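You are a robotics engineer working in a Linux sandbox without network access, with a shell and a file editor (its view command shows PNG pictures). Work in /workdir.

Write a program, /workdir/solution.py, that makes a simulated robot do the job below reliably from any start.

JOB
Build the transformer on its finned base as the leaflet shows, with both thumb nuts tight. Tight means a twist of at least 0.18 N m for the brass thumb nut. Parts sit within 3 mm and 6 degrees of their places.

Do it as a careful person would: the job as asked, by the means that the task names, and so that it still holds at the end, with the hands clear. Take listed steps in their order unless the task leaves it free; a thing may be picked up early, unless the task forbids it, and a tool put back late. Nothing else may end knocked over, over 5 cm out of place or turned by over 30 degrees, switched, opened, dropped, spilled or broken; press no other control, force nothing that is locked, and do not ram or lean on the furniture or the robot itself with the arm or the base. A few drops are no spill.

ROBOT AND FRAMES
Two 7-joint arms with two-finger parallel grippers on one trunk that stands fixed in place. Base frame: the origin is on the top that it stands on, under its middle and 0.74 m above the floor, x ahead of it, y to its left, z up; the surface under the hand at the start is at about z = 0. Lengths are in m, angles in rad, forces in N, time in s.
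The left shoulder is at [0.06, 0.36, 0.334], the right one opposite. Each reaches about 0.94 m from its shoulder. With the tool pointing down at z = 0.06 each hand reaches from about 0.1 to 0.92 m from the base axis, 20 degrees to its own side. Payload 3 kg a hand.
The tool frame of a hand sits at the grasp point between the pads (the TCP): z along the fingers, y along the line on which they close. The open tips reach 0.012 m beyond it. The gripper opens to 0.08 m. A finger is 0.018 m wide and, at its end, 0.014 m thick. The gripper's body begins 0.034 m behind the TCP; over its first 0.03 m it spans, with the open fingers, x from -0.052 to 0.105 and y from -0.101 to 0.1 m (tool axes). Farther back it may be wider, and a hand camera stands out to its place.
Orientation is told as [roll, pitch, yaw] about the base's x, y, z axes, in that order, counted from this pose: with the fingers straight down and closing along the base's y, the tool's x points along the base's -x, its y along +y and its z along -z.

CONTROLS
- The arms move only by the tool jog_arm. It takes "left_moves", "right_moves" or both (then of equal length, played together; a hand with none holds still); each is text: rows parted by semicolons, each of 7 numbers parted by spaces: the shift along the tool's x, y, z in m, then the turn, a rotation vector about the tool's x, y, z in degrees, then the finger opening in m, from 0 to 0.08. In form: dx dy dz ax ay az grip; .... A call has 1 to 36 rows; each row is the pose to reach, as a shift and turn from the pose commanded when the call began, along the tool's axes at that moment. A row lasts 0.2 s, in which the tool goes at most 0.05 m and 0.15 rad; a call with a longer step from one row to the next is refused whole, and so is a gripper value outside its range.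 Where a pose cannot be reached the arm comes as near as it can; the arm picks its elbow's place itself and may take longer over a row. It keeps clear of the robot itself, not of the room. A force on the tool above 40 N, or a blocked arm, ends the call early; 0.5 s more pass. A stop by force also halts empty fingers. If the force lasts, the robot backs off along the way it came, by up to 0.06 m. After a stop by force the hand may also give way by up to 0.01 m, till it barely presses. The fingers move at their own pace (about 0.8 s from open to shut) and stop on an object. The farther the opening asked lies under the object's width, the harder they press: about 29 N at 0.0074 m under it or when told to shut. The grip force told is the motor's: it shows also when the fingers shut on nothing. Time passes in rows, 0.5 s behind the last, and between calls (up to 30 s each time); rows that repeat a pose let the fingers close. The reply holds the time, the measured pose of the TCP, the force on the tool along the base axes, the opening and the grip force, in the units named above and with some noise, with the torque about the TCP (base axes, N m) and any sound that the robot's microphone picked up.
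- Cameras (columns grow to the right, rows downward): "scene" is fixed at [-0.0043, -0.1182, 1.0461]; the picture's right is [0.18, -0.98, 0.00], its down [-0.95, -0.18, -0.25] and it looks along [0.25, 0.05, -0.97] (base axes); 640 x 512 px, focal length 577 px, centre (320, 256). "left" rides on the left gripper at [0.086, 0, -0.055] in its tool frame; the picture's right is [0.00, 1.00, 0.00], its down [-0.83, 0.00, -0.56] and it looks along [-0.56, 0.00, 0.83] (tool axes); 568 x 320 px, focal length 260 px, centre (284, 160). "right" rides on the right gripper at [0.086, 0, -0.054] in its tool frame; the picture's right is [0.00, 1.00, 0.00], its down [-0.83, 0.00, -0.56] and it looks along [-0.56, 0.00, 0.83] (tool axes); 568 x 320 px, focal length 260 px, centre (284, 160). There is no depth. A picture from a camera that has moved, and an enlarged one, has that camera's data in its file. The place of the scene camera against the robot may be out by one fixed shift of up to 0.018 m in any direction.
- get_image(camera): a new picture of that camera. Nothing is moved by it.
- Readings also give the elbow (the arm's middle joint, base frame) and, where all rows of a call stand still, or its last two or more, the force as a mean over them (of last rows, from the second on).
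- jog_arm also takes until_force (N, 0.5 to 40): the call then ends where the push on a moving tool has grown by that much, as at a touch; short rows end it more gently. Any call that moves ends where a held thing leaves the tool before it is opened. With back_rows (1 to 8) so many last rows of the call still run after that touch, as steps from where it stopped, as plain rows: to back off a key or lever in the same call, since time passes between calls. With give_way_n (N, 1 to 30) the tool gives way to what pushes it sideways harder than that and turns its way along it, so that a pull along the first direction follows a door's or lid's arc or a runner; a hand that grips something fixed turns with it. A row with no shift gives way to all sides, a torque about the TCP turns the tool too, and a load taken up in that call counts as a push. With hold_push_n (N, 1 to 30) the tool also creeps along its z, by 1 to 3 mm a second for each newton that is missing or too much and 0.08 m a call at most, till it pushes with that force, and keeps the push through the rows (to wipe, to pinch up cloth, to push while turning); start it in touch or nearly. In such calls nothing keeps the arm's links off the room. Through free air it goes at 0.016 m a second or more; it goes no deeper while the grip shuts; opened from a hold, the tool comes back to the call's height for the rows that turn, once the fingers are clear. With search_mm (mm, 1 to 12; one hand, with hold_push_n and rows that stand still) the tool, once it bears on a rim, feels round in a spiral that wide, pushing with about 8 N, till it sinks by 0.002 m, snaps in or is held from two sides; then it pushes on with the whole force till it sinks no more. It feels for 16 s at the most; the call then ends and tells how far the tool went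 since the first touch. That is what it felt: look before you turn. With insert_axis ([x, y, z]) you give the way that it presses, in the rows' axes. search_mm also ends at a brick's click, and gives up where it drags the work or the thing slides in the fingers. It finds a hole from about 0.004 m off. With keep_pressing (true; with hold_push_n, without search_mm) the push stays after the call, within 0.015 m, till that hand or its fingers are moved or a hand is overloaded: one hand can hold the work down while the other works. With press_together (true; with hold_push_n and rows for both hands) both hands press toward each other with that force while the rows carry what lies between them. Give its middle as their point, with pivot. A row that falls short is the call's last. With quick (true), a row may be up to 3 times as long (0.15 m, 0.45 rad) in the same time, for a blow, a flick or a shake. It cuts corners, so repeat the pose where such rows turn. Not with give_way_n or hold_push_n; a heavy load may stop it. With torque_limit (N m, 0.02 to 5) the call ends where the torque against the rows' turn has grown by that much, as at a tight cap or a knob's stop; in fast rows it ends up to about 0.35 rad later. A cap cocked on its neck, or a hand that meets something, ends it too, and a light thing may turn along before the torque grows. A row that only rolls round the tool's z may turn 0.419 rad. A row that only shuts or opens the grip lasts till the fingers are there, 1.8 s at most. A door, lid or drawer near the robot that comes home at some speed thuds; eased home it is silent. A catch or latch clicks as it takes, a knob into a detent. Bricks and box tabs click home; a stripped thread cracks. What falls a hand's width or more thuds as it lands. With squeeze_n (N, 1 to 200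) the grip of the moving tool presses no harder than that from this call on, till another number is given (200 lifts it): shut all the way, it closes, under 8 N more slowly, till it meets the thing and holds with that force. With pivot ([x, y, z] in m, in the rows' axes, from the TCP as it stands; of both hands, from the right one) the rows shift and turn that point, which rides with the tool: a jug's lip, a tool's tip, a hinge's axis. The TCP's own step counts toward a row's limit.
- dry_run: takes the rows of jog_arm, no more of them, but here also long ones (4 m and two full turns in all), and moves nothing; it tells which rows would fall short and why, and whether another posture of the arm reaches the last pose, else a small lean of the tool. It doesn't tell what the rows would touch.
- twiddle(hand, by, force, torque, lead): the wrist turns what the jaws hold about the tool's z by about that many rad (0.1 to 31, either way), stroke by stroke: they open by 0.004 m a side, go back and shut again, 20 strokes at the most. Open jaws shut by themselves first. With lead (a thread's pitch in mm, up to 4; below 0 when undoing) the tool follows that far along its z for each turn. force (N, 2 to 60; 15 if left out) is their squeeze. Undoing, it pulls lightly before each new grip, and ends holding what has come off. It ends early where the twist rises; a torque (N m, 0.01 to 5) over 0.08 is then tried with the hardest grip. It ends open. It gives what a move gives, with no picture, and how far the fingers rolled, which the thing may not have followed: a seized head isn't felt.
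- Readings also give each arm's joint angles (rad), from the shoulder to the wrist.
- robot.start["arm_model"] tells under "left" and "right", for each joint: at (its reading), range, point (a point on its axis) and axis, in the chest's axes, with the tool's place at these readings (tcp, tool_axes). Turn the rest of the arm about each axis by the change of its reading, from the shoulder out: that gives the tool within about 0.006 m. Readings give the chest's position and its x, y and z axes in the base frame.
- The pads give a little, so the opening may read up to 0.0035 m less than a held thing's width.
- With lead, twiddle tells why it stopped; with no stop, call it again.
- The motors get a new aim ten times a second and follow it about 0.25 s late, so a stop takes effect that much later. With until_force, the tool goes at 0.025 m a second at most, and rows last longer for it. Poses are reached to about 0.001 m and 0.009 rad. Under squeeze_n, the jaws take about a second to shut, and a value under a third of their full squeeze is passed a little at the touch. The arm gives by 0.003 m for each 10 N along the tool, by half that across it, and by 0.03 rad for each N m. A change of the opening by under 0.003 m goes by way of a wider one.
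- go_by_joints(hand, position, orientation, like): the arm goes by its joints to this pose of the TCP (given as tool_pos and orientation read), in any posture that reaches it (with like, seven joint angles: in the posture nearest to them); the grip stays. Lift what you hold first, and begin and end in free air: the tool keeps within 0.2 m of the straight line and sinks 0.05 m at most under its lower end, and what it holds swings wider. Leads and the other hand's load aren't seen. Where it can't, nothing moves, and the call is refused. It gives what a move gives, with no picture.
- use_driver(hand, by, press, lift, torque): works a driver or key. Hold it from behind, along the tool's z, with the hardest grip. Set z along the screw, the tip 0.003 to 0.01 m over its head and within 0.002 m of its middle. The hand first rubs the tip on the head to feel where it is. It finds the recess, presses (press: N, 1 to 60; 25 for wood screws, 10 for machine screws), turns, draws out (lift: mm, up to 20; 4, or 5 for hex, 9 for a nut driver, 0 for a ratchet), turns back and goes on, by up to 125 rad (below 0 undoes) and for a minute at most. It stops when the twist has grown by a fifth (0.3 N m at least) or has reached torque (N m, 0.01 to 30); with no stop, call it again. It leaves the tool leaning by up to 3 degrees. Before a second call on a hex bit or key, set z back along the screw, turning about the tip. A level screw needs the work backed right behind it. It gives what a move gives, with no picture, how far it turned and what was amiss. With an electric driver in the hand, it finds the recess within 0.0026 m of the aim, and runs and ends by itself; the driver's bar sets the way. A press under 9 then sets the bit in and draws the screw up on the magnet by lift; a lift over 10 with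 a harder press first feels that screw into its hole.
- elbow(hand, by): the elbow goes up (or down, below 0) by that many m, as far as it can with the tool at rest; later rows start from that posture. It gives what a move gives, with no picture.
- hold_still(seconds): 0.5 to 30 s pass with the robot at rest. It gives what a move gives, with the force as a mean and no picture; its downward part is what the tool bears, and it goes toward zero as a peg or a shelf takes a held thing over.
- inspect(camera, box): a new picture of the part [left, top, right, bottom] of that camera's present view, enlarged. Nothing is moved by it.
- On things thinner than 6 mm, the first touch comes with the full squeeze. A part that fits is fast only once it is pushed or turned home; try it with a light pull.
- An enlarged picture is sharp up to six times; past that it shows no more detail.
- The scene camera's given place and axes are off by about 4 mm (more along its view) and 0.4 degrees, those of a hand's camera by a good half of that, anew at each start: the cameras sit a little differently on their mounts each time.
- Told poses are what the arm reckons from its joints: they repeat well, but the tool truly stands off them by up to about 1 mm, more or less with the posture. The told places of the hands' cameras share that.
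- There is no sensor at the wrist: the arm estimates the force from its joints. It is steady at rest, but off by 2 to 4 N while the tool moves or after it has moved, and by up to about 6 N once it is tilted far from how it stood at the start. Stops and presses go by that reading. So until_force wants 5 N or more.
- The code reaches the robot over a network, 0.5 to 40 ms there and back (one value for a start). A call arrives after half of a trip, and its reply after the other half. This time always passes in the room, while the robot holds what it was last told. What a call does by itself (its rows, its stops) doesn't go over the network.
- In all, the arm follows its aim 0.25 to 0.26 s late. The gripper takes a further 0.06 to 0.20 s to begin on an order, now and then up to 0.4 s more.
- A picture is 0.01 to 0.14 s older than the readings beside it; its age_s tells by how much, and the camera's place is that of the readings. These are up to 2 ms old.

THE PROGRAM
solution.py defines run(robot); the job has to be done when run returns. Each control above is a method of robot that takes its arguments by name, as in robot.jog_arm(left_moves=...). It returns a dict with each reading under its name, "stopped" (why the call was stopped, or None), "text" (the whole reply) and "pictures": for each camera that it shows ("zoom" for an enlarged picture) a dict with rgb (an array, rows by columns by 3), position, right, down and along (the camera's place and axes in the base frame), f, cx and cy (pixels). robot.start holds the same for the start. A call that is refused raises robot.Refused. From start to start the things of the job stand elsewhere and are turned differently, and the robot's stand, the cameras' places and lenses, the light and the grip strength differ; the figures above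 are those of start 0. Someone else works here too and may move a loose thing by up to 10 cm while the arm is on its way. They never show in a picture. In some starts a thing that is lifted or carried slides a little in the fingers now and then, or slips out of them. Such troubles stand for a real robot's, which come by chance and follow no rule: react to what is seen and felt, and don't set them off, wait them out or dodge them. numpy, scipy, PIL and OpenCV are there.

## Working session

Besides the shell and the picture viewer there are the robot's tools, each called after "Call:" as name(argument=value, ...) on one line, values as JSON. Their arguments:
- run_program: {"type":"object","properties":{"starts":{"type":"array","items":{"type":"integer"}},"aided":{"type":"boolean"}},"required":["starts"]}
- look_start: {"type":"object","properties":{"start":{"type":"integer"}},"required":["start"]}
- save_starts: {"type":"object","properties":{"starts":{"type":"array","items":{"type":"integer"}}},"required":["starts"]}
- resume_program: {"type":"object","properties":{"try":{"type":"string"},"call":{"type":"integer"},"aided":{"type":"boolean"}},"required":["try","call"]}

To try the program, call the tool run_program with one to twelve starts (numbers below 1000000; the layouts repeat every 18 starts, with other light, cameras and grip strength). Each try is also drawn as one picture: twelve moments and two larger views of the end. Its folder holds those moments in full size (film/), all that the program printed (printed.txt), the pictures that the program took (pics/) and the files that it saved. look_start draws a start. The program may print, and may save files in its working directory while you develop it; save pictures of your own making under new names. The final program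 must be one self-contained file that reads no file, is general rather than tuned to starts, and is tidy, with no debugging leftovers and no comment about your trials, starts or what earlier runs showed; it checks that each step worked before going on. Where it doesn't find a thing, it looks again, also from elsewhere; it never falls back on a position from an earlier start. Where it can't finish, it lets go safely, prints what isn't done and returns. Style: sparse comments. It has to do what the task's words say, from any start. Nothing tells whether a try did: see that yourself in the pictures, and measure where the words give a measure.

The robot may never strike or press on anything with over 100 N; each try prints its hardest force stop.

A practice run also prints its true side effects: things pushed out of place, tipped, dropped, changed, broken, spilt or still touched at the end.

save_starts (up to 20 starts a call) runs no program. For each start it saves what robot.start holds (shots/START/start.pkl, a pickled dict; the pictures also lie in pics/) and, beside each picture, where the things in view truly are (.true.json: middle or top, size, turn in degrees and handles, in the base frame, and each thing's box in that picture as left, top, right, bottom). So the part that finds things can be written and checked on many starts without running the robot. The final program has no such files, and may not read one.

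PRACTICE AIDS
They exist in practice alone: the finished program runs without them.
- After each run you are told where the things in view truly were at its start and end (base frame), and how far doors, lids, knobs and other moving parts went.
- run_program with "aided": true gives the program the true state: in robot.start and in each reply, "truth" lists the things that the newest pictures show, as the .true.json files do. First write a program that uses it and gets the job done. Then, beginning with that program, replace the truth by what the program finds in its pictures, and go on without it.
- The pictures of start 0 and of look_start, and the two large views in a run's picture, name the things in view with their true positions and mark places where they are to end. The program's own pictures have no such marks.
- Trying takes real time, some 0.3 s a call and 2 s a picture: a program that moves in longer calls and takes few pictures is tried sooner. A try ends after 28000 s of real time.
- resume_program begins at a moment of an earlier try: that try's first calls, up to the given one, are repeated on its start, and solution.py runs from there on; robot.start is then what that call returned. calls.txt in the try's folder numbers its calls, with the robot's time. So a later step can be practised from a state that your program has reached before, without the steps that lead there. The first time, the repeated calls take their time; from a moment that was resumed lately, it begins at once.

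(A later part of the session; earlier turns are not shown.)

```bash
cd /workdir; cat src/a_kin.py src/b_vis.py
```

```text
"""Builds the transformer: lower core, yellow coil, blue coil, upper core, clamp bar, two thumb nuts."""
import cv2
import numpy as np
from scipy.linalg import block_diag
from scipy.spatial.transform import Rotation

PI = np.pi
UP = np.array([0.0, 0.0, 1.0])
TOOL_DOWN = np.diag([-1.0, 1.0, -1.0])
CAMERA_AT = np.array([0.0858, 0.0, -0.055])
CAMERA_AXES = np.array([[0, 1, 0], [-0.8271, 0, -0.5621], [-0.5621, 0, 0.8271]]).T


class Trouble(Exception):
    """A step that did not work out."""


# ---------------------------------------------------------------- geometry

def unit(v):
    return v / np.maximum(np.linalg.norm(v, axis=-1, keepdims=True), 1e-12)


def dot(a, b):
    return np.sum(a * b, axis=-1)


def turn(vector):
    return Rotation.from_rotvec(vector).as_matrix()


def pose(R=np.eye(3), p=(0, 0, 0)):
    T = np.eye(4)
    T[:3, :3], T[:3, 3] = R, p
    return T


def shift(x=0.0, y=0.0, z=0.0):
    return pose(p=(x, y, z))


def spin(x=0.0, y=0.0, z=0.0):
    return pose(turn([x, y, z]))


def flat(x, y, yaw, z=0.0):
    return pose(turn([0, 0, yaw]), (x, y, z))


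def inv(T):
    return pose(T[:3, :3].T, -T[:3, :3].T @ T[:3, 3])


def apply(T, points):
    return np.asarray(points) @ T[:3, :3].T + T[:3, 3]


def rotvec(T):
    return Rotation.from_matrix(T[:3, :3]).as_rotvec()


def alike(A, B, angle):
    """Whether two poses differ by less than about an angle, and by as many times 0.1 m."""
    return np.abs((A - B) * [1, 1, 1, 10]).max() < angle


def righting(v):
    """The rotation vector that sets a direction upright."""
    return unit(np.cross(v, UP)) * np.arccos(np.clip(v[2], -1, 1))


def tool_pose(point, yaw, pitch=0.0, roll=0.0):
    """Tool at a point. A positive pitch raises the camera's side; roll leans it along the closing line."""
    return pose(turn([0, 0, yaw]) @ TOOL_DOWN, point) @ spin(y=pitch) @ spin(x=roll)


def box(T, lo, hi):
    lo, hi = np.array(lo, float), np.array(hi, float)
    return T @ shift(*(lo + hi) / 2), (hi - lo) / 2


def moved(T, boxes):
    return [(T @ S, half) for S, half in boxes]


def box_distance(points, boxes):
    frames, halves = (np.array(column) for column in zip(*boxes))
    axes = frames[:, :3, :3].transpose(2, 0, 1)
    d = np.abs(axes @ np.reshape(points, (-1, 3)).T - dot(axes, frames[:, :3, 3])[..., None]) - halves.T[..., None]
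    distance = np.sqrt((np.maximum(d, 0) ** 2).sum(0)) + np.minimum(d.max(0), 0)
    return distance.min(0).reshape(np.shape(points)[:-1])


# ---------------------------------------------------------------- arm model

UPPER_ARM, FOREARM, ELBOW_OFFSET, WRIST_OFFSET, HAND_LENGTH = 0.316, 0.384, 0.0825, 0.088, 0.207
LINKS = [(0, 0, 0), (0, 0, -1), (0, UPPER_ARM, 1), (ELBOW_OFFSET, 0, 1), (-ELBOW_OFFSET, FOREARM, -1),
         (0, 0, 1), (WRIST_OFFSET, 0, 1)]
# link (-1 is the foot), centre and radius
ARM_BALLS = np.array([
    (-1, 0, 0, -.32, .078), (-1, 0, 0, -.28, .068), (-1, 0, 0, -.23, .062), (-1, -.08, .04, -.31, .06),
    (-1, -.08, -.04, -.31, .06), (-1, -.07, 0, -.26, .06),
    (0, 0, 0, -.17, .058), (0, 0, -.005, -.12, .058), (0, 0, -.045, -.07, .056), (0, 0, -.075, 0, .058),
    (0, 0, -.025, 0, .06),
    (1, 0, 0, .025, .06), (1, 0, 0, .075, .058), (1, 0, -.07, .045, .056), (1, 0, -.12, 0, .057), (1, 0, -.17, 0, .057),
    (2, 0, 0, -.1, .058), (2, .035, .02, -.05, .055), (2, .08, .06, 0, .054), (2, .08, .02, 0, .054),
    (3, 0, 0, .02, .054), (3, 0, 0, .06, .054), (3, -.05, .04, .025, .055), (3, -.08, .095, 0, .056),
    (4, 0, 0, -.23, .055), (4, 0, .045, -.18, .045), (4, 0, .075, -.13, .032), (4, 0, .087, -.08, .032),
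    (4, 0, .082, 0, .05), (4, 0, .03, 0, .05),
    (5, 0, 0, .0, .05), (5, .045, 0, 0, .045), (5, .088, .038, 0, .046), (5, .088, -.015, 0, .046),
    (6, 0, 0, .07, .046)])
ARM_LINK = ARM_BALLS[:, 0].astype(int)
HAND_BALLS = np.array(
    [(0, y, -.054, .022) for y in np.linspace(-.081, .081, 9)]
    + [(0, y, -.085, .026) for y in np.linspace(-.076, .076, 7)]
    + [(-.04, y, z, .014) for y in (-.007, .007) for z in (-.055, -.072)]
    + [(.045, 0, -.082, .012), (.065, 0, -.073, .012), (.092, 0, -.06, .023)])


def hand_balls(opening):
    """The gripper as balls (x, y, z, radius) in the tool's frame; the last twelve are the fingers."""
    half = opening / 2
    fingers = [(x, s * (half + y), z, r) for s in (-1, 1) for x in (-.003, .003)
               for y, z, r in ((.007, -.008, .008), (.007, .005, .007), (.017, -.024, .009))]
    return np.vstack([HAND_BALLS, fingers])


class Kinematics:
    def __init__(self, start, side):
        model = start['arm_model'][side]
        self.mirror = 1.0 if side == 'right' else -1.0
        self.shoulder = np.array(start['chest position']) + model['point'][1]
        self.low, self.high = np.array(model['range']).T
        self.sign = np.array([self.mirror, 1, self.mirror, -1, self.mirror, -1, self.mirror])
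        self.zero = np.array([0, 0, 0, 0, 0, PI, 0])

    def frames(self, q):
        """Axes and origins of the foot, the seven links and the tool, for rows of joint readings."""
        angles = np.atleast_2d(q) * self.sign + self.zero
        n = len(angles)
        x, y, z = (np.tile(e, (n, 1)) for e in np.eye(3))
        p = np.tile(self.shoulder, (n, 1))
        axes, origins = [np.stack([x, y, z], -1)], [p]
        for (a, d, twist), angle in zip(LINKS, angles.T):
            p = p + a * x
            if twist:
                y, z = twist * z, -twist * y
            c, s = np.cos(angle)[:, None], np.sin(angle)[:, None]
            x, y = c * x + s * y, c * y - s * x
            p = p + d * z
            axes.append(np.stack([x, y, z], -1))
            origins.append(p)
        axes.append(np.stack([-x, -y, z], -1))
        origins.append(p + HAND_LENGTH * z)
        return np.stack(axes, 1), np.stack(origins, 1)

    def tool(self, q):
        R, p = self.frames(q)
        return pose(R[0, -1], p[0, -1])

    def balls(self, q, carried):
        """Centres and radii of the arm's balls, followed by the given ones that ride with the tool."""
        R, p = self.frames(q)
        link = np.r_[ARM_LINK + 1, np.full(len(carried), 8)]
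        local = np.vstack([ARM_BALLS[:, 1:], carried])
        return np.einsum('nbij,bj->nbi', R[:, link], local[:, :3]) + p[:, link], local[:, 3]

    def postures(self, T, count=72):
        """Joint readings that give the pose, sampled over the last joint's range."""
        last = np.linspace(self.low[6] + .03, self.high[6] - .03, count) * self.mirror
        x6 = -np.cos(last)[:, None] * T[:3, 0] + np.sin(last)[:, None] * T[:3, 1]
        z6 = np.cross(T[:3, 2], x6)
        reach = T[:3, 3] - HAND_LENGTH * T[:3, 2] - WRIST_OFFSET * x6 - self.shoulder
        distance, w = np.linalg.norm(reach, axis=1), unit(reach)
        e = ELBOW_OFFSET
        a, b = UPPER_ARM * FOREARM - e * e, -e * (UPPER_ARM + FOREARM)
        found = []
        with np.errstate(invalid='ignore', divide='ignore'):
            bend = (distance ** 2 - UPPER_ARM ** 2 - FOREARM ** 2 - 2 * e * e) / (2 * np.hypot(a, b))
            q4 = np.arctan2(b, a) - np.arccos(bend)
            c, s = np.cos(q4)[:, None], np.sin(q4)[:, None]
            wx = (e - e * c - FOREARM * s) / distance[:, None]
            wz = (UPPER_ARM - e * s + FOREARM * c) / distance[:, None]
            along = dot(w, z6)[:, None]
            e1 = unit(z6 - along * w)
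            k = (c * wz - s * wx) / (s * wz + c * wx) * along / np.sqrt(1 - along ** 2)
            for swing in (1, -1):
                n = k * e1 + swing * np.sqrt(1 - k * k) * np.cross(w, e1)
                x3, z3 = wx * w + wz * n, wz * w - wx * n
                x4, z5 = c * x3 + s * z3, c * z3 - s * x3
                x5 = np.cross(z5, z6)
                q5 = np.arctan2(-dot(x5, np.cross(x4, z5)), dot(x5, x4))
                q6 = np.arctan2(dot(x6, z5), dot(x6, x5))
                for lean in (1, -1):
                    q1, q2 = np.arctan2(lean * z3[:, 1], lean * z3[:, 0]), lean * np.arccos(z3[:, 2])
                    x2 = np.c_[np.cos(q1) * np.cos(q2), np.sin(q1) * np.cos(q2), -np.sin(q2)]
                    q3 = np.arctan2(x3[:, 1] * np.cos(q1) - x3[:, 0] * np.sin(q1), dot(x3, x2))
                    found.append(np.c_[q1, q2, q3, q4, q5, (q6 + 1) % (2 * PI) - 1, last])
            q = (np.vstack(found) - self.zero) * self.sign
            return q[self.slack(q) > .025]

    def rolled(self, q, angle):
        return q + angle * self.mirror * np.eye(7)[6]

    def slack(self, q):
        return np.minimum(q - self.low, self.high - q).min(-1)


POLE = [box(np.eye(4), (-.022, -.022, 0), (.022, .022, 1.0))]
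POST_FOOT = [box(spin(z=k * PI / 3), (-.048, -.028, 0), (.048, .028, .07)) for k in range(3)]
POST_FOOT.append(box(np.eye(4), (-.11, -.027, .074), (.08, .027, .102)))
POST = POST_FOOT + POLE
BEHIND_POST = [box(np.eye(4), (-1, -.01, 0), (0, .01, 1.0)), box(np.eye(4), (-1, -.2, .98), (.08, .06, 2))]


def ball_gap(a, ra, b, rb):
    d2 = dot(a, a)[..., :, None] + dot(b, b)[..., None, :] - 2 * a @ np.swapaxes(b, -1, -2)
    return (np.sqrt(np.maximum(d2, 0)) - ra[:, None] - rb).min((-1, -2))


def body_gap(centres, radii, other):
    """Spare distance of an arm (rows of balls) from itself, the post and the other arm."""
    link = np.r_[ARM_LINK, np.full(len(radii) - len(ARM_LINK), 7)]
    forearm = np.zeros(len(link), bool)
    forearm[np.flatnonzero(link == 4)[:3]] = True
    pairs = [(link >= 4, link == -1, .033), (link >= 4, link == 0, .03), (link >= 5, link == 1, .028),
             (link == 7, forearm, .025)]
    gaps = [ball_gap(centres[:, a], radii[a], centres[:, b], radii[b]) - margin for a, b, margin in pairs]
    moving = link >= 1
    gaps.append((box_distance(centres[:, moving], POST + BEHIND_POST) - radii[moving]).min(1) - .004)
    column = np.arange(len(other[1])) < np.searchsorted(ARM_LINK, 1)
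    gaps.append(ball_gap(centres[:, moving], radii[moving], other[0], other[1] + np.where(column, .034, .047)))
    return np.min(gaps, 0)


# ---------------------------------------------------------------- the parts

PLATE_TOP, FRAME_TOP, STUD_TOP, STUDS = 0.026, 0.0327, 0.109, (0.047, -0.047)
CORE_HEIGHT, YOKE = 0.0325, 0.0099
NUT_HEIGHT, THREAD = 0.016, 0.001
EYE, OVER, ON_SIDE, ON_END = np.eye(4), spin(x=PI), spin(x=PI / 2), spin(y=PI / 2)
SIGNS = np.array([(x, y, z) for x in (-1, 1) for y in (-1, 1) for z in (-1, 1)])


def ring(outer, inner, z0, z1):
    (a, b), (c, d) = outer, inner
    return [((-a, -b, z0), (a, -d, z1)), ((-a, d, z0), (a, b, z1)), ((-a, -d, z0), (-c, d, z1)), ((c, -d, z0), (a, d, z1))]


def block_edges(blocks, hidden=(), chamfer=0.0, bevelled=()):
    """Edge points of some blocks as rows: point, direction, the normals of the two faces, chamfer."""
    solids, rows = [box(EYE, lo, hi) for lo, hi in (*blocks, *hidden)], []
    for lo, hi in np.array(blocks):
        for along, i, j in ((0, 1, 2), (1, 0, 2), (2, 0, 1)):
            count = int((hi[along] - lo[along]) / .002)
            for si, sj in ((-1, -1), (-1, 1), (1, -1), (1, 1)):
                t, n1, n2 = np.eye(3)[along], si * np.eye(3)[i], sj * np.eye(3)[j]
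                p = np.tile(np.where(n1 + n2 > 0, hi, lo), (count, 1))
                p[:, along] = np.linspace(lo[along], hi[along], 2 * count + 1)[1::2]
                free = np.minimum(*(box_distance(p + 2e-4 * side, solids) for side in (n1 - n2, n2 - n1))) > 0
                bevel = chamfer * np.isin(p[:, 2], bevelled)
                rows.append(np.c_[p, np.tile(np.r_[t, n1, n2], (count, 1)), bevel][free])
    return np.vstack(rows)


def rim_edges(x, y, z, chamfer=0.0):
    rows = block_edges([((-x, -y, z - .001), (x, y, z))], (), chamfer, [z])
    return rows[rows[:, 2] == z]


def circle_edges(x, z, radius, outward, face):
    a = np.linspace(0, 2 * PI, int(max(14, radius * 6000)), endpoint=False)
    out = np.c_[np.cos(a), np.sin(a), 0 * a]
    return np.c_[out * radius + [x, 0, z], np.cross(UP, out), out * outward, out * 0 + UP * face, 0 * a]


class Shape:
    """A part as blocks, edges and upright rods, with its origin in the middle of its underside."""

    def __init__(self, name, colour, blocks, edges, rods=(), rests=(), folds=2, reversible=False):
        self.name, self.colour, self.edges, self.rods, self.round = name, colour, np.vstack(edges), rods, folds > 2
        self.solids = [box(EYE, lo, hi) for lo, hi in blocks]
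        self.points = np.vstack([apply(T, SIGNS * half) for T, half in self.solids])
        low, high = self.points.min(0), self.points.max(0)
        self.middle, self.size = (low + high) / 2, high - low
        self.corners = self.middle + SIGNS * self.size / 2
        self.balance = np.average([T[:3, 3] for T, _ in self.solids], 0, [half.prod() for _, half in self.solids])
        self.painted = self.solids
        centred = shift(*-self.middle)
        self.rests = [self.grounded(R @ centred) for R in (EYE, *rests)]
        self.symmetries = [inv(centred) @ spin(z=2 * PI * k / folds) @ R @ centred
                           for R in (EYE, OVER)[:1 + reversible] for k in range(folds)]

    def grounded(self, T):
        return shift(z=-apply(T, self.points)[:, 2].min()) @ T

    def outline(self, eye):
        """Points, directions and vagueness of the edges that face an eye given in the part's own frame."""
        p, t, n1, n2, chamfer = np.split(self.edges, [3, 6, 9, 12], axis=1)
        a, b = dot(eye - p, n1)[:, None], dot(eye - p, n2)[:, None]
        both = (a > 0) & (b > 0)
        p = p - chamfer * np.where(both, (n1 + n2) / 2, np.where((a > 0) == (a + b > 0), n1, n2))
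        facing = ((a > 0) | (b > 0))[:, 0]
        points, directions, vague = [p[facing]], [t[facing]], (.7 * chamfer * both)[facing, 0]
        for x, radius, z0, z1 in self.rods:
            offset = (eye - [x, 0, 0]) * [1, 1, 0]
            k = min(radius / max(np.linalg.norm(offset), 1e-6), 1.0)
            z = np.arange(z0, z1, .002)[:, None] * UP
            for side in (-1, 1):
                points.append(z + [x, 0, 0] + radius * (k * unit(offset) + side * np.sqrt(1 - k * k) * np.cross(UP, unit(offset))))
                directions.append(z * 0 + UP)
        points = np.vstack(points)
        return points, np.vstack(directions), np.pad(vague, (0, len(points) - len(vague)))

    def boxes(self, T):
        return moved(T, self.solids)

    def hull(self, T):
        return T @ shift(*self.middle), self.size / 2

    def balls(self, T):
        counts = np.ceil(self.size / .018).astype(int)
        steps = self.size / counts
        centres = self.middle - self.size / 2 + (np.array(list(np.ndindex(*counts))) + .5) * steps
        return np.c_[apply(T, centres), np.full(len(centres), np.linalg.norm(steps) / 2.4)]


def core_shape():
    legs = ((-.03257, -.0225), (-.0098, .0098), (.0225, .03257))
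    blocks = [((-.03257, -.0135, 0), (.03257, .0135, YOKE))] + [((a, -.0135, YOKE), (b, .0135, CORE_HEIGHT)) for a, b in legs]
    return Shape('core', 'grey', blocks, [block_edges(blocks, (), .001, [CORE_HEIGHT])], rests=(OVER, ON_SIDE, ON_END))


def coil_shape(colour, height):
    flange, hole, thick = (.02157, .0262), (.0102, .0139), .0012
    flanges = ring(flange, hole, height - thick, height) + ring(flange, hole, 0, thick)
    winding = ring((.0205, .025), hole, thick, height - thick)
    return Shape(colour + ' coil', colour, flanges + winding, [block_edges(flanges, winding)], rests=(ON_SIDE, ON_END), reversible=True)


def bar_shape():
    blocks = [((-.059, -.01, 0), (.059, .01, .01))]
    holes = [circle_edges(x, z, .0037, -1, face) for x in STUDS for z, face in ((0, -1), (.01, 1))]
    return Shape('clamp bar', 'red', blocks, [block_edges(blocks, (), .0008, [0, .01])] + holes, rests=(ON_SIDE,), reversible=True)


def nut_shape():
    blocks = [((-x, -y, z0), (x, y, z1)) for x, y, z0, z1 in (
        (.009, .009, .0055, NUT_HEIGHT), (.013, .004, .0055, .0145), (.004, .013, .0055, .0145), (.005, .005, 0, .0055))]
    circles = [circle_edges(0, z, radius, 0, face) for z, radius, face in (
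        (NUT_HEIGHT, .0118, 1), (NUT_HEIGHT, .0032, 1), (.0055, .0118, -1), (0, .007, -1), (0, .0032, -1))]
    return Shape('nut', 'brass', blocks, circles, [(0, .013, .007, .015)], (OVER, ON_SIDE, spin(x=.75)), folds=12)


def base_shape():
    blocks = ([((-.069, -.044, 0), (.069, .044, PLATE_TOP))] + ring((.036, .017), (.0329, .0139), PLATE_TOP, FRAME_TOP)
              + [((x - .0019, -.0019, PLATE_TOP), (x + .0019, .0019, STUD_TOP)) for x in STUDS])
    edges = [rim_edges(.07, .0448, PLATE_TOP, .0014), rim_edges(.036, .017, PLATE_TOP), rim_edges(.036, .017, FRAME_TOP),
             rim_edges(.0329, .0139, PLATE_TOP)] + [circle_edges(x, STUD_TOP, .0021, 0, 1) for x in STUDS]
    shape = Shape('base', 'any', blocks, edges, [(x, *rod) for x in STUDS for rod in ((.0028, .036, .092), (.003, .094, .108))])
    shape.painted = [box(EYE, (-.07, -.045, PLATE_TOP - .003), (.07, .045, PLATE_TOP))]
    return shape


CORE, YELLOW, BLUE = core_shape(), coil_shape('yellow', .017), coil_shape('blue', .027)
BAR, NUT, BASE = bar_shape(), nut_shape(), base_shape()


# ---------------------------------------------------------------- vision

def finger_boxes(T, opening):
    half = opening / 2
    spans = (((-.0105, half - .001, -.01), (.0105, half + .0155, .0135)), ((-.012, half + .002, -.04), (.012, half + .028, -.006)))
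    return [box(T @ spin(z=a), lo, hi) for a in (0, PI) for lo, hi in spans]


def blocked(points, eye, boxes):
    hit = np.zeros(len(points), bool)
    for T, half in boxes:
        p = (points - T[:3, 3]) @ T[:3, :3]
        d = (eye - T[:3, 3]) @ T[:3, :3] - p
        d[np.abs(d) < 1e-12] = 1e-12
        half = np.maximum(half - 1.5e-4, 0)
        a, b = (-half - p) / d, (half - p) / d
        enter, leave = np.minimum(a, b).max(1), np.maximum(a, b).min(1)
        hit |= (leave > np.maximum(enter, .0015 / np.linalg.norm(d, axis=1))) & (enter < 1)
    return hit


class View:
    """A picture with the pose of the tool that carries its camera (or of a fixed camera) and that camera's mount."""

    def __init__(self, picture, holder, mount=EYE, screens=()):
        self.rgb = picture['rgb']
        self.image = cv2.GaussianBlur(self.rgb.astype(np.float32), (0, 0), .7)
        self.light = cv2.GaussianBlur(255 * (self.rgb.astype(np.float32) / 255) ** 2.2, (0, 0), .7)
        self.f, self.centre = picture['f'], np.array([picture['cx'], picture['cy']]) - .5
        self.holder, self.camera, self.screens = holder, holder @ mount, list(screens)
        self.limit = np.array(self.rgb.shape[1::-1]) - 1

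    @property
    def eye(self):
        return self.camera[:3, 3]

    def project(self, points, camera=None):
        camera = self.camera if camera is None else camera
        q = (points - camera[:3, 3]) @ camera[:3, :3]
        return self.centre + self.f * q[..., :2] / np.maximum(q[..., 2:], 1e-3)

    def inside(self, uv, border=2):
        return ((uv > border) & (uv < self.limit - border)).all(-1)

    def ground(self, uv, z):
        """Where the rays through pixels meet the level z."""
        q = (np.asarray(uv) - self.centre) / self.f
        rays = np.concatenate([q, np.ones_like(q[..., :1])], -1) @ self.camera[:3, :3].T
        return self.eye + rays * (z - self.eye[2]) / np.minimum(rays[..., 2:], -1e-3)

    def pixels_per_m(self, point):
        return self.f / max((point - self.eye) @ self.camera[:3, 2], .02)

    def edges(self, shape, T, screens=()):
        """The part's edge points that this view shows: own coordinates, pixels, normals and vagueness."""
        p, t, vague = shape.outline(apply(inv(T), self.eye))
        world = apply(T, p)
        uv = self.project(world)
        along = self.project(apply(T, p + 1e-4 * t)) - uv
        keep = self.inside(uv) & (np.linalg.norm(along, axis=1) > 2.5e-5 * self.pixels_per_m(T[:3, 3]))
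        keep[keep] = ~blocked(world[keep], self.eye, shape.boxes(T) + list(screens) + self.screens)
        along = unit(along[keep])
        return p[keep], uv[keep], np.c_[-along[:, 1], along[:, 0]], vague[keep]

    def find_edges(self, uv, normals, reach):
        """Offsets along the normals to the likeliest edge within reach (pixels), and its strength."""
        most = np.max(reach)
        step = max(.5, most / 14)
        image = self.light if step <= .7 else cv2.GaussianBlur(self.light, (0, 0), step * .8)
        s = np.arange(-np.ceil(most / step) - 2, np.ceil(most / step) + 2.5) * step
        profile = 0
        for k in (-3, 0, 3):
            g = (uv + k * step * normals[:, ::-1] * [1, -1])[:, None] + s[:, None] * normals[:, None]
            profile = profile + cv2.remap(image, g.astype(np.float32), None, cv2.INTER_LINEAR, borderMode=cv2.BORDER_REPLICATE) / 3
        slope = np.linalg.norm(profile[:, 2:] - profile[:, :-2], axis=2)
        slope *= (100 / (profile.mean((1, 2))[:, None] + 4)) ** .7
        middle, s = slope[:, 1:-1], s[2:-2]
        peak = (middle >= slope[:, :-2]) & (middle > slope[:, 2:])
        far = np.abs(s) / np.reshape(reach, (-1, 1))
        merit = peak * (far < 1.1) * (np.minimum(middle, 22) + .08 * middle) * np.exp(-far ** 2)
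        i, k = np.arange(len(uv)), merit.argmax(1)
        a, b, c = slope[i, k], slope[i, k + 1], slope[i, k + 2]
        return s[k] + step * np.clip(.5 * (a - c) / np.minimum(a - 2 * b + c, -1e-6), -1, 1), b * (merit.max(1) > 0)


def nudge(T, d, centre=np.zeros(3)):
    """The pose shifted by d[:3] and turned by d[3:] about a point, all in its own axes."""
    R = turn(d[3:6])
    return T @ pose(R, d[:3] + centre - R @ centre)


def play(shifts, turns, axes=EYE):
    """The stiffness of a pose that is known to so much along and about some axes, for a part that has the given pose in them."""
    return block_diag(*(axes[:3, :3].T * np.broadcast_to(s, 3) ** -2.0 @ axes[:3, :3] for s in (shifts, turns)))


def fit(views, shape, T, stiffness, screens=(), reach=.003, riders=()):
    """Fits a part's pose to the edges in some views; twelve rows of stiffness free the camera's mount too.

    Screens are boxes that hide edges, and so are riders, which are given in the part's own frame.
    Returns the pose, the share of the edge points that the pictures bear out, and the mount's change.
    """
    prior, x, free = T, np.zeros(12), len(stiffness)
    cameras = [v.camera for v in views]
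    share = 0.0
    for scale in (1, .7, .5, .35, .25, .18, .12, .1, .1):
        data, agree = [], []
        for view, camera in zip(views, cameras):
            view.camera = nudge(camera, x[6:])
            now = nudge(prior, x, shape.middle)
            p, uv, normals, vague = view.edges(shape, now, [*screens, *moved(now, riders)])
            if len(p) < 12:
                continue
            density = view.pixels_per_m(T[:3, 3])
            span = max(2.0, max(scale * reach, .0004) * density)
            offset, strength = view.find_edges(uv, normals, span + vague * density)
            weight = np.clip((strength - 3) / 12, 0, 1) * min(1, 60 / len(p))
            data.append((view, camera, p, uv + offset[:, None] * normals, normals, weight, max(.35, span / 5) + 2 * vague * density))
            agree.append((strength > 4.5) & (np.abs(offset) < max(.9, .0003 * density) + vague * density))
        if not data:
            break
        share = np.concatenate(agree).mean()

        def misses(y):
            P = nudge(prior, y, shape.middle)
            return np.concatenate([dot(v.project(apply(P, p), nudge(c, y[6:])) - uv, n) / s for v, c, p, uv, n, _, s in data])

        weight = np.concatenate([d[5] for d in data])
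        r = misses(x)
        J = np.array([misses(x + 1e-6 * e) - r for e in np.eye(12)[:free]]).T / 1e-6
        step = np.zeros(free)
        for _ in range(6):
            w = weight / (1 + (r + J @ step) ** 2)
            step = -np.linalg.solve(J.T @ (w[:, None] * J) + stiffness, J.T @ (w * r) + stiffness @ x[:free])
        x[:free] += step
    for view, camera in zip(views, cameras):
        view.camera = camera
    return nudge(prior, x, shape.middle), share, nudge(EYE, x[6:])
```

```bash
cd /workdir; cat src/c_mot.py src/d_find.py
```

```text
# ---------------------------------------------------------------- motion

OPEN = 0.08
PARK = np.array([-1.3, -0.3, 0.0, 2.05, 0.0, 1.6, 0.0])
EASY = np.array([0.0, 0.0, 0.0, 2.1, 0.0, 1.0, -0.8])
TRAVEL_GAP, TRAVEL_HEIGHT, TRAVEL_FOLD, LEAST_WRIST_BEND = 0.025, 0.125, 2.8, 0.2
HOP = np.array([.8, .8, .8, .8, 1, 1, 2])
NOTHING = np.zeros((0, 4))


class Arm:
    """One arm with its gripper and camera. The cell tells it what stands in the room."""

    def __init__(self, cell, side):
        self.cell, self.side = cell, side
        self.kin = Kinematics(cell.robot.start, side)
        self.nominal_mount = pose(Rotation.from_matrix(CAMERA_AXES).as_matrix(), CAMERA_AT)
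        self.mount, self.calibrated = self.nominal_mount, False
        self.grip, self.load, self.in_hand = OPEN, None, None
        self.random, self.unreached = np.random.default_rng(1), []
        self.read(cell.robot.start)

    @property
    def other(self):
        return next(arm for arm in self.cell.arms if arm is not self)

    @property
    def busy(self):
        return np.abs(self.q - PARK)[1:].max() > .3

    def read(self, reply):
        side = self.side
        self.T = pose(Rotation.from_euler('xyz', reply[side + '_orientation']).as_matrix() @ TOOL_DOWN, reply[side + '_tool_pos'])
        self.q = np.array(reply[side + '_joint angles'])
        self.width, self.squeeze = reply[side + '_gripper_width'], reply[side + '_finger_force']

    def act(self, control, **arguments):
        reply = getattr(self.cell.robot, control)(**arguments)
        for arm in self.cell.arms:
            arm.read(reply)
        return reply

    # ---- clearance

    def carried(self):
        load = NOTHING if self.load is None else self.load.shape.balls(self.in_hand)
        return np.vstack([hand_balls(self.width), load])

    def bulk(self, q=None):
        centres, radii = self.kin.balls(self.q if q is None else q, self.carried())
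        return centres[0], radii

    def gaps(self, q, boxes, carried, other):
        """For rows of joint angles: the distance to the things in the room, the height, and the spare distance to the robot."""
        centres, radii = self.kin.balls(q, carried)
        first = np.searchsorted(ARM_LINK, 2)
        outer, r = centres[:, first:], radii[first:]
        return np.c_[(box_distance(outer, boxes) - r).min(1), (outer[..., 2] - r).min(1), body_gap(centres, radii, other)]

    def postures(self, poses, boxes):
        """Clear postures at the first pose from which the arm can jog through the others, with their ease."""
        other = self.other.bulk(self.other.parking(poses[-1]))
        start = q = ease = None
        for T in poses:
            found = self.kin.postures(T)
            if q is not None and len(found):
                *tilt, roll = rotvec(inv(last) @ T)
                apart = np.abs(found[None] - self.kin.rolled(q, roll)[:, None]).max(2)
                near = apart.min(1) < .15 + 4 * np.linalg.norm(T[:3, 3] - last[:3, 3]) + 1.5 * np.linalg.norm(tilt) + .3 * abs(roll)
                found, start, ease = found[apart.argmin(1)[near]], start[near], ease[near]
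            if not len(found):
                return np.zeros((0, 7)), np.zeros(0)
            centres, radii = self.kin.balls(found, hand_balls(.05))
            links = slice(np.searchsorted(ARM_LINK, 2), len(ARM_LINK))
            room = np.minimum(box_distance(centres[:, links], boxes), centres[:, links, 2]) - radii[links]
            spare = np.minimum(body_gap(centres, radii, other), room.min(1) - .02)
            here = np.minimum(np.minimum(spare / .025, self.kin.slack(found) / .3), 1)
            here *= .1 if any(alike(T, missed, .3) for missed in self.unreached) else 1
            fold = TRAVEL_FOLD if q is None else np.where(np.abs(found[:, 2]) < .8, 2.92, 2.82)
            here[(found[:, 3] > fold) | (found[:, 3] < .6) | (found[:, 5] < LEAST_WRIST_BEND)] = -1
            start, ease = (found, here) if q is None else (start, np.minimum(ease, here))
            q, start, ease, last = found[ease > 0], start[ease > 0], ease[ease > 0], T
            if not len(q):
                break
        return start, ease

    def posture(self, poses):
        q, ease = self.postures(poses, self.cell.obstacles())
        if not len(q):
            return None
        return q[np.argmax(ease - .06 * np.linalg.norm(q - EASY, axis=1) - .06 * np.linalg.norm(q - self.q, axis=1))]

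    def roll_room(self):
        """How far back and ahead the open hand can roll."""
        q = self.kin.rolled(self.q, np.arange(-58, 59)[:, None] * .1)
        gaps = self.gaps(q, self.cell.furniture(), hand_balls(.04), self.other.bulk())[:, ::2] - [.012, 0]
        gaps -= np.minimum(gaps.max(0) - .002, 0)
        slack = np.minimum(q - self.kin.low, self.kin.high - q)[:, 6]
        spare = np.minimum(gaps.min(1), (slack - .2) * .05)
        room = []
        for way in (-1, 1):
            passable = np.cumprod(spare[58::way] > min(spare[58], 0) - .003)
            room.append(way * .1 * max(np.flatnonzero(passable * spare[58::way] > 0), default=0))
        return room

    # ---- long moves, by the joints

    def route(self, goal):
        """Joint angles that lead round everything to a goal, found by growing a tree of free moves from each end."""
        boxes, carried, other = self.cell.obstacles(), self.carried(), self.other.bulk()
        ends, wanted = np.array([self.q, goal]), np.array([TRAVEL_GAP, TRAVEL_HEIGHT, .01])
        lacking, tips = np.minimum(self.gaps(ends, boxes, carried, other) - wanted, 0), self.kin.frames(ends)[1][:, -1]

        def free_share(a, b):
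            q = np.linspace(a, b, int(np.abs(b - a).max() / .04) + 3)
            near = np.clip(1.8 - np.linalg.norm(self.kin.frames(q)[1][:, -1:] - tips, axis=2) / .15, 0, 1)
            least = wanted + (near[..., None] * lacking).min(1) - .002
            return np.cumprod((self.gaps(q, boxes, carried, other) >= least).all(1)).mean()

        if free_share(*ends) == 1:
            return [goal]
        low, high = self.kin.low + .12, self.kin.high - .12
        low[3], high[3], low[5] = .7, TRAVEL_FOLD - .05, LEAST_WRIST_BEND + .1
        trees = [[[end]] for end in ends]
        for k in range(1500):
            centre = self.q + np.clip(self.random.uniform(-.5, 1.5), 0, 1) * (goal - self.q)
            target = np.clip(centre + self.random.normal(0, self.random.uniform(.2, min(.6 + k / 200, 1.6)), 7), low, high)
            for tree in trees[::(-1) ** k]:
                path = tree[np.argmin(np.linalg.norm(np.array([path[-1] for path in tree]) - target, axis=1))]
                share = free_share(path[-1], target)
                if share < 1:
                    target = path[-1] + .7 * share * (target - path[-1])
                    if np.abs(target - path[-1]).max() < .08:
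                        break
                tree.append(path + [target])
            else:
                if share == 1:
                    return self.pull_taut(trees[0][-1] + trees[1][-1][-2::-1], free_share)[1:]
        raise Trouble(f'no clear way for the {self.side} arm')

    def pull_taut(self, path, free_share):
        for _ in range(25 * (len(path) - 2)):
            i = self.random.integers(1, len(path) - 1)
            a, b = path[i - 1], path[i + 1]
            q = path[i] + self.random.uniform(0, 1, 7) ** 2 * ((a + b) / 2 - path[i])
            if len(path) > 3 and free_share(a, b) == 1:
                del path[i]
            elif free_share(a, q) == 1 and free_share(q, b) == 1:
                path[i] = q
        return path

    def travel(self, goal):
        """Follows a route in short hops, and plans anew if the arm takes another posture on the way."""
        for _ in range(3):
            nodes = [self.q, *self.route(goal)]
            stops = [q for a, b in zip(nodes, nodes[1:]) for q in np.linspace(a, b, int(np.max(np.abs(b - a) / HOP)) + 2)[1:]]
            for q in stops[:-1]:
                self.hop(q)
                if np.abs(self.q - q).max() > .35:
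                    break
            else:
                return self.hop(goal)
        raise Trouble(f'the {self.side} arm strays from its way')

    def hop(self, q):
        T = self.kin.tool(q)
        angles = Rotation.from_matrix(T[:3, :3] @ TOOL_DOWN).as_euler('xyz')
        try:
            self.expect_free(self.act('go_by_joints', hand=self.side, position=T[:3, 3].tolist(),
                                      orientation=angles.tolist(), like=q.tolist()))
        except self.cell.robot.Refused:
            for between in np.linspace(self.q, q, 4)[1:]:
                self.move(self.kin.tool(between), .045, .02)

    def parking(self, T):
        """The posture that leaves the other hand the most room at a pose: the shoulder is narrowest from behind."""
        x, y, _ = min(apply(T, [(0, 0, 0), (0, 0, -HAND_LENGTH)]) - self.kin.shoulder, key=lambda v: np.hypot(*v[:2]))
        if np.hypot(x, y) < .33:
            return np.r_[np.clip(np.arctan2(self.kin.mirror * y, x) - PI, -2.7, PARK[0]), PARK[1:]]
        return PARK if self.busy else self.q

    def park(self, q=PARK):
        if np.abs(self.q - q).max() > .15:
            self.travel(q)

    def go(self, poses):
        """Goes to the first pose, in a posture that suits the others too."""
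        q = self.posture(poses)
        if q is None:
            raise Trouble(f'a pose is beyond the {self.side} arm')
        self.other.park(self.other.parking(poses[-1]))
        self.travel(q)

    def gets_to(self, T):
        try:
            self.go([T])
        except Trouble:
            return False
        return True

    # ---- short moves, in straight lines

    def rows(self, target, pace):
        change = inv(self.T) @ target
        step = np.r_[change[:3, 3], rotvec(change)]
        count = int(np.clip(np.ceil(max(np.linalg.norm(step[:3]) / pace, np.linalg.norm(step[3:]) / .13)), 1, 35))
        step[3:] = np.degrees(step[3:])
        return '; '.join(' '.join('%.5f' % v for v in (*step * min(k / count, 1), self.grip)) for k in range(1, count + 2))

    def jog(self, target, pace=.03, **options):
        return self.act('jog_arm', **{self.side + '_moves': self.rows(target, pace)}, **options)

    def move(self, target, pace=.03, tolerance=.003):
        for _ in range(2):
            self.expect_free(self.jog(target, pace))
            if np.linalg.norm(self.T[:3, 3] - target[:3, 3]) < tolerance:
                return
        self.unreached.append(target)
        raise Trouble(f'the {self.side} arm fell short')

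    def feel_to(self, target):
        """Goes gently to a pose; a touch at the very end is only the table, and the hand eases off it."""
        touched = self.jog(target, .004, until_force=8)['stopped']
        if np.linalg.norm(self.T[:3, 3] - target[:3, 3]) > .0035:
            raise Trouble(f'the {self.side} hand did not get there')
        if touched:
            self.jog(shift(z=.0015) @ self.T)

    def roll(self, angle, advance=0.0):
        """Turns the hand about its own axis and advances it along that; tells the twist against the turn."""
        shares = np.linspace(0, 1, int(abs(angle) / .4) + 2)[1:]
        rows = ['0 0 %.5f 0 0 %.3f %.5f' % (advance * s, np.degrees(angle) * s, self.grip) for s in shares]
        reply = self.act('jog_arm', **{self.side + '_moves': '; '.join(rows)})
        self.expect_free(reply)
        return -self.T[:3, 2] @ reply[self.side + '_wrist_torque']

    def press(self, force, rows, **options):
        still = '; '.join(['0 0 0 0 0 0 %.5f' % self.grip] * rows)
        return self.act('jog_arm', **{self.side + '_moves': still}, hold_push_n=force, **options)

    def expect_free(self, reply):
        if reply['stopped']:
            raise Trouble(f'the {self.side} arm was stopped: {reply["stopped"]}')

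    def set_grip(self, opening, **options):
        self.grip = float(np.clip(opening, 0, OPEN))
        return self.jog(self.T, **options)

    # ---- the camera

    def view(self, points=None):
        """A picture from this hand, enlarged round some points if any are given."""
        width, height, f = self.cell.lens[self.side]
        zoom = 1
        if points is not None:
            q = apply(inv(self.T @ self.mount), points)
            uv = np.clip(f * q[:, :2] / np.maximum(q[:, 2:], .01) + [width / 2, height / 2], 0, [width, height])
            zoom = np.clip(np.min([width, height] / (np.ptp(uv, axis=0) + 4)), 1, 6)
        if zoom < 1.15:
            picture = self.cell.robot.get_image(camera=self.side)['pictures'][self.side]
        else:
            half = np.array([width, height]) / zoom / 2
            middle = np.clip((uv.min(0) + uv.max(0)) / 2, half, [width, height] - half)
            corners = [int(round(v)) for v in (*(middle - half), *(middle + half))]
            picture = self.cell.robot.inspect(camera=self.side, box=corners)['pictures']['zoom']
        axes = np.c_[picture['right'], picture['down'], picture['along']] @ self.nominal_mount[:3, :3].T
        holder = pose(Rotation.from_matrix(axes).as_matrix(), self.T[:3, 3])
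        return View(picture, holder, self.mount, finger_boxes(holder, self.width))


# ---------------------------------------------------------------- finding things on the table

LEAFLET_WIDTH, LEAFLET_DEPTH, LEAFLET_HEIGHT, LEAFLET_SLOPE = 0.42, 0.193, 0.265, PI / 3


def leaflet_boxes(T):
    """The leaflet's frame has its origin in the middle of its front foot, and x pointing under it."""
    half, length = LEAFLET_WIDTH / 2, LEAFLET_HEIGHT / np.sin(LEAFLET_SLOPE)
    return [box(T @ spin(y=-LEAFLET_SLOPE), (0, -half, -.004), (length, half, 0)),
            box(T, (0, -half, 0), (LEAFLET_DEPTH, half, .003)),
            box(T, (.14, -half, 0), (LEAFLET_DEPTH, half, .24)), box(T, (.07, -half, 0), (.14, half, .12))]


def draw(mask, view, boxes, origin=0.0, scale=1.0):
    for T, half in boxes:
        uv = (view.project(apply(T, SIGNS * half)) - origin) * scale
        cv2.fillConvexPoly(mask, cv2.convexHull(np.clip(uv * 16, -1e6, 1e6).astype(np.int32)), 1, shift=4)
    return mask


def hidden_mask(view, boxes, balls):
    mask = draw(np.zeros(view.rgb.shape[:2], np.uint8), view, view.screens + list(boxes))
    for centre, radius in zip(*balls):
        if (centre - view.eye) @ view.camera[:3, 2] > radius + .02:
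            across = unit(np.cross(centre - view.eye, view.camera[:3, 0]))
            a = np.linspace(0, 2 * PI, 16)[:, None]
            rim = centre + radius * (np.cos(a) * across + np.sin(a) * unit(np.cross(centre - view.eye, across)))
            cv2.fillConvexPoly(mask, cv2.convexHull(np.clip(view.project(rim), -1e5, 1e5).astype(np.int32)), 1)
    return cv2.dilate(mask, np.ones((5, 5))) > 0


def colour_masks(view):
    """Which pixels differ from the teal table, and in what way."""
    red, green, blue = np.log(view.image + 8).transpose(2, 0, 1)
    teal, cool = green - red, blue - green
    table = (teal > .25) & (cool < .1)
    level, cast, light = (np.median(c[table]) for c in (teal, cool, green)) if table.mean() > .1 else (.6, -.06, 5.0)
    masks = {'blue': cool > cast + .17, 'red': teal < -.5}
    masks['any'] = (teal < .42 * level) | masks['blue'] | (cool < cast - .25)
    masks['yellow'] = (cool < cast - .22) & ~masks['red']
    plain = masks['any'] & (np.abs(cool - cast) < .17) & (teal > -.25)
    masks['grey'] = plain & (green < light + .1)
    masks['brass'] = masks['yellow'] | (plain & (green > light + .2))
    return masks


def find_leaflet(views):
    """Looks for a straight front foot of the leaflet's width, with table before it and beside it."""
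    along = np.linspace(-1, 1, 22)[:, None] * [0, LEAFLET_WIDTH / 2 - .003, 0]
    slope = np.array([np.cos(LEAFLET_SLOPE), 0, np.sin(LEAFLET_SLOPE)])
    beside = [(0, s * (LEAFLET_WIDTH / 2 + d), 0) for s in (-1, 1) for d in (.005, .012, .025)]
    points = np.vstack([along + .007 * slope, along + .03 * slope, along - [.005, 0, 0], along - [.02, 0, 0], beside])
    sign = np.r_[np.ones(44), -np.ones(50)]
    best, score = np.array([.5, .05, 0]), 0
    for span, step in (((.2, .42, .6), (.012, .03, .06)), ((.02, .04, .08), (.004, .008, .016)), ((.005, .01, .02), (.001, .002, .005))):
        grid = np.stack(np.meshgrid(*(b + np.arange(-s, s + d / 2, d) for b, s, d in zip(best, span, step))), -1).reshape(-1, 3)
        c, s = np.cos(grid[:, 2:]), np.sin(grid[:, 2:])
        world = np.stack([grid[:, :1] + c * points[:, 0] - s * points[:, 1], grid[:, 1:2] + s * points[:, 0] + c * points[:, 1],
                          0 * c + points[:, 2]], -1)
        votes = 0
        for view in views:
            paint = np.where(view.hidden, 0, 2 * view.colours['any'] - 1).astype(np.float32)
            votes = votes + cv2.remap(paint, view.project(world).astype(np.float32), None, cv2.INTER_LINEAR)
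        scores = (np.tanh(votes) * sign).mean(1)
        best, score = grid[scores >= scores.max() - .002].mean(0), scores.max()
    return flat(*best) if score > .7 else None


def spots(view, shape, explained):
    """Where blobs of the part's colour and of about its size lie on the table."""
    mask = (view.colours[shape.colour] & ~view.hidden & ~explained).astype(np.uint8)
    _, _, stats, centres = cv2.connectedComponentsWithStats(cv2.morphologyEx(mask, cv2.MORPH_OPEN, np.ones((2, 2))))
    found = []
    for area, centre in zip(stats[1:, 4], centres[1:]):
        point = view.ground(centre, min(shape.size[2], .03))
        ratio = area / view.pixels_per_m(point) ** 2 / (shape.size[0] * shape.size[1])
        if .2 < ratio < 5 and -.15 < point[0] < .75 and abs(point[1]) < .7:
            found.append((abs(np.log(ratio)), point))
    return [point for _, point in sorted(found, key=lambda f: f[0])]


def is_level(T):
    return np.abs(T[2, :3]).max() > .997


def lying(T):
    """How far a part that lies at rest may be from a guess."""
    return play((.01, .01, .001), (.003, .003, .15), T) if is_level(T) else play((.01, .01, .004), .15, T)


def level(shape, T):
    """The pose set quite level, if it nearly is."""
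    axis = T[:3, np.argmax(np.abs(T[2, :3]))]
    return nudge(T, np.r_[0, 0, 0, righting(axis * np.sign(axis[2])) @ T[:3, :3]], shape.middle) if is_level(T) else T


def silhouettes(view, shape, rest, spot, riders):
    """The poses near a spot whose outlines best cover the part's colour, with how well they do."""
    paint = np.where(view.colours[shape.colour], 1, np.where(view.colours['any'], .2, -1)) * ~view.hidden
    extent = np.linalg.norm(shape.size)
    scale = min(1.5, 44 / (extent * view.pixels_per_m(spot)))
    origin = view.project(spot)
    paint = cv2.GaussianBlur(paint.astype(np.float32), (0, 0), .4 / scale)
    window = cv2.warpAffine(paint, np.c_[np.eye(2) * scale, 56 - origin * scale], (113, 113))
    found = []
    for yaw in [0] if shape.round and abs(rest[2, 2]) > .99 else np.arange(0, 2 * PI, PI / 24):
        boxes = moved(flat(*spot[:2], yaw) @ rest, [*shape.painted, *riders])
        mask = draw(np.zeros((81, 81), np.uint8), view, boxes, origin - 40 / scale, scale)
        _, cover, _, corner = cv2.minMaxLoc(cv2.matchTemplate(window, mask.astype(np.float32), cv2.TM_CCORR))
        x, y, _ = view.ground(origin + (np.array(corner) - 16) / scale, spot[2])
        found.append((cover, cover / max(mask.sum(), 1), flat(x, y, yaw) @ rest))
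    return sorted(found, key=lambda f: -f[0])


def nearest_turn(shape, T, other):
    """Of the poses that look the same, the one that is turned most like another."""
    return min((T @ S for S in shape.symmetries), key=lambda P: np.linalg.norm(rotvec(inv(P) @ other)))


def same_pose(shape, A, B, distance, angle):
    if np.linalg.norm(apply(A, shape.middle) - apply(B, shape.middle)) > distance:
        return False
    if shape.round:
        return A[:3, 2] @ B[:3, 2] > np.cos(angle)
    return np.linalg.norm(rotvec(inv(nearest_turn(shape, A, B)) @ B)) < angle


def recognise(view, shape, spot, screens=(), riders=()):
    """The pose in which the part best explains the picture round a spot, or None."""
    best, most = None, 0
    guesses = [silhouettes(view, shape, rest, spot, riders) for rest in shape.rests]
    widest = max(g[0][0] for g in guesses)
    for ranked in guesses:
        tried = []
        for cover, filled, T in ranked[:12]:
            if cover < .8 * widest or filled < .4 or len(tried) > 1 or any(same_pose(shape, T, other, .01, .5) for other in tried):
                continue
            tried.append(T)
            T, share, _ = fit([view], shape, T, lying(T), screens, max(.004, shape.size.max() / 20), riders)
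            cells = view.edges(shape, T, screens)[1] / view.pixels_per_m(spot) / .003
            merit = len(np.unique(cells.round(), axis=0)) * (share - .4) * cover
            if merit > most and share > .6:
                best, most = T, merit
    return best
```

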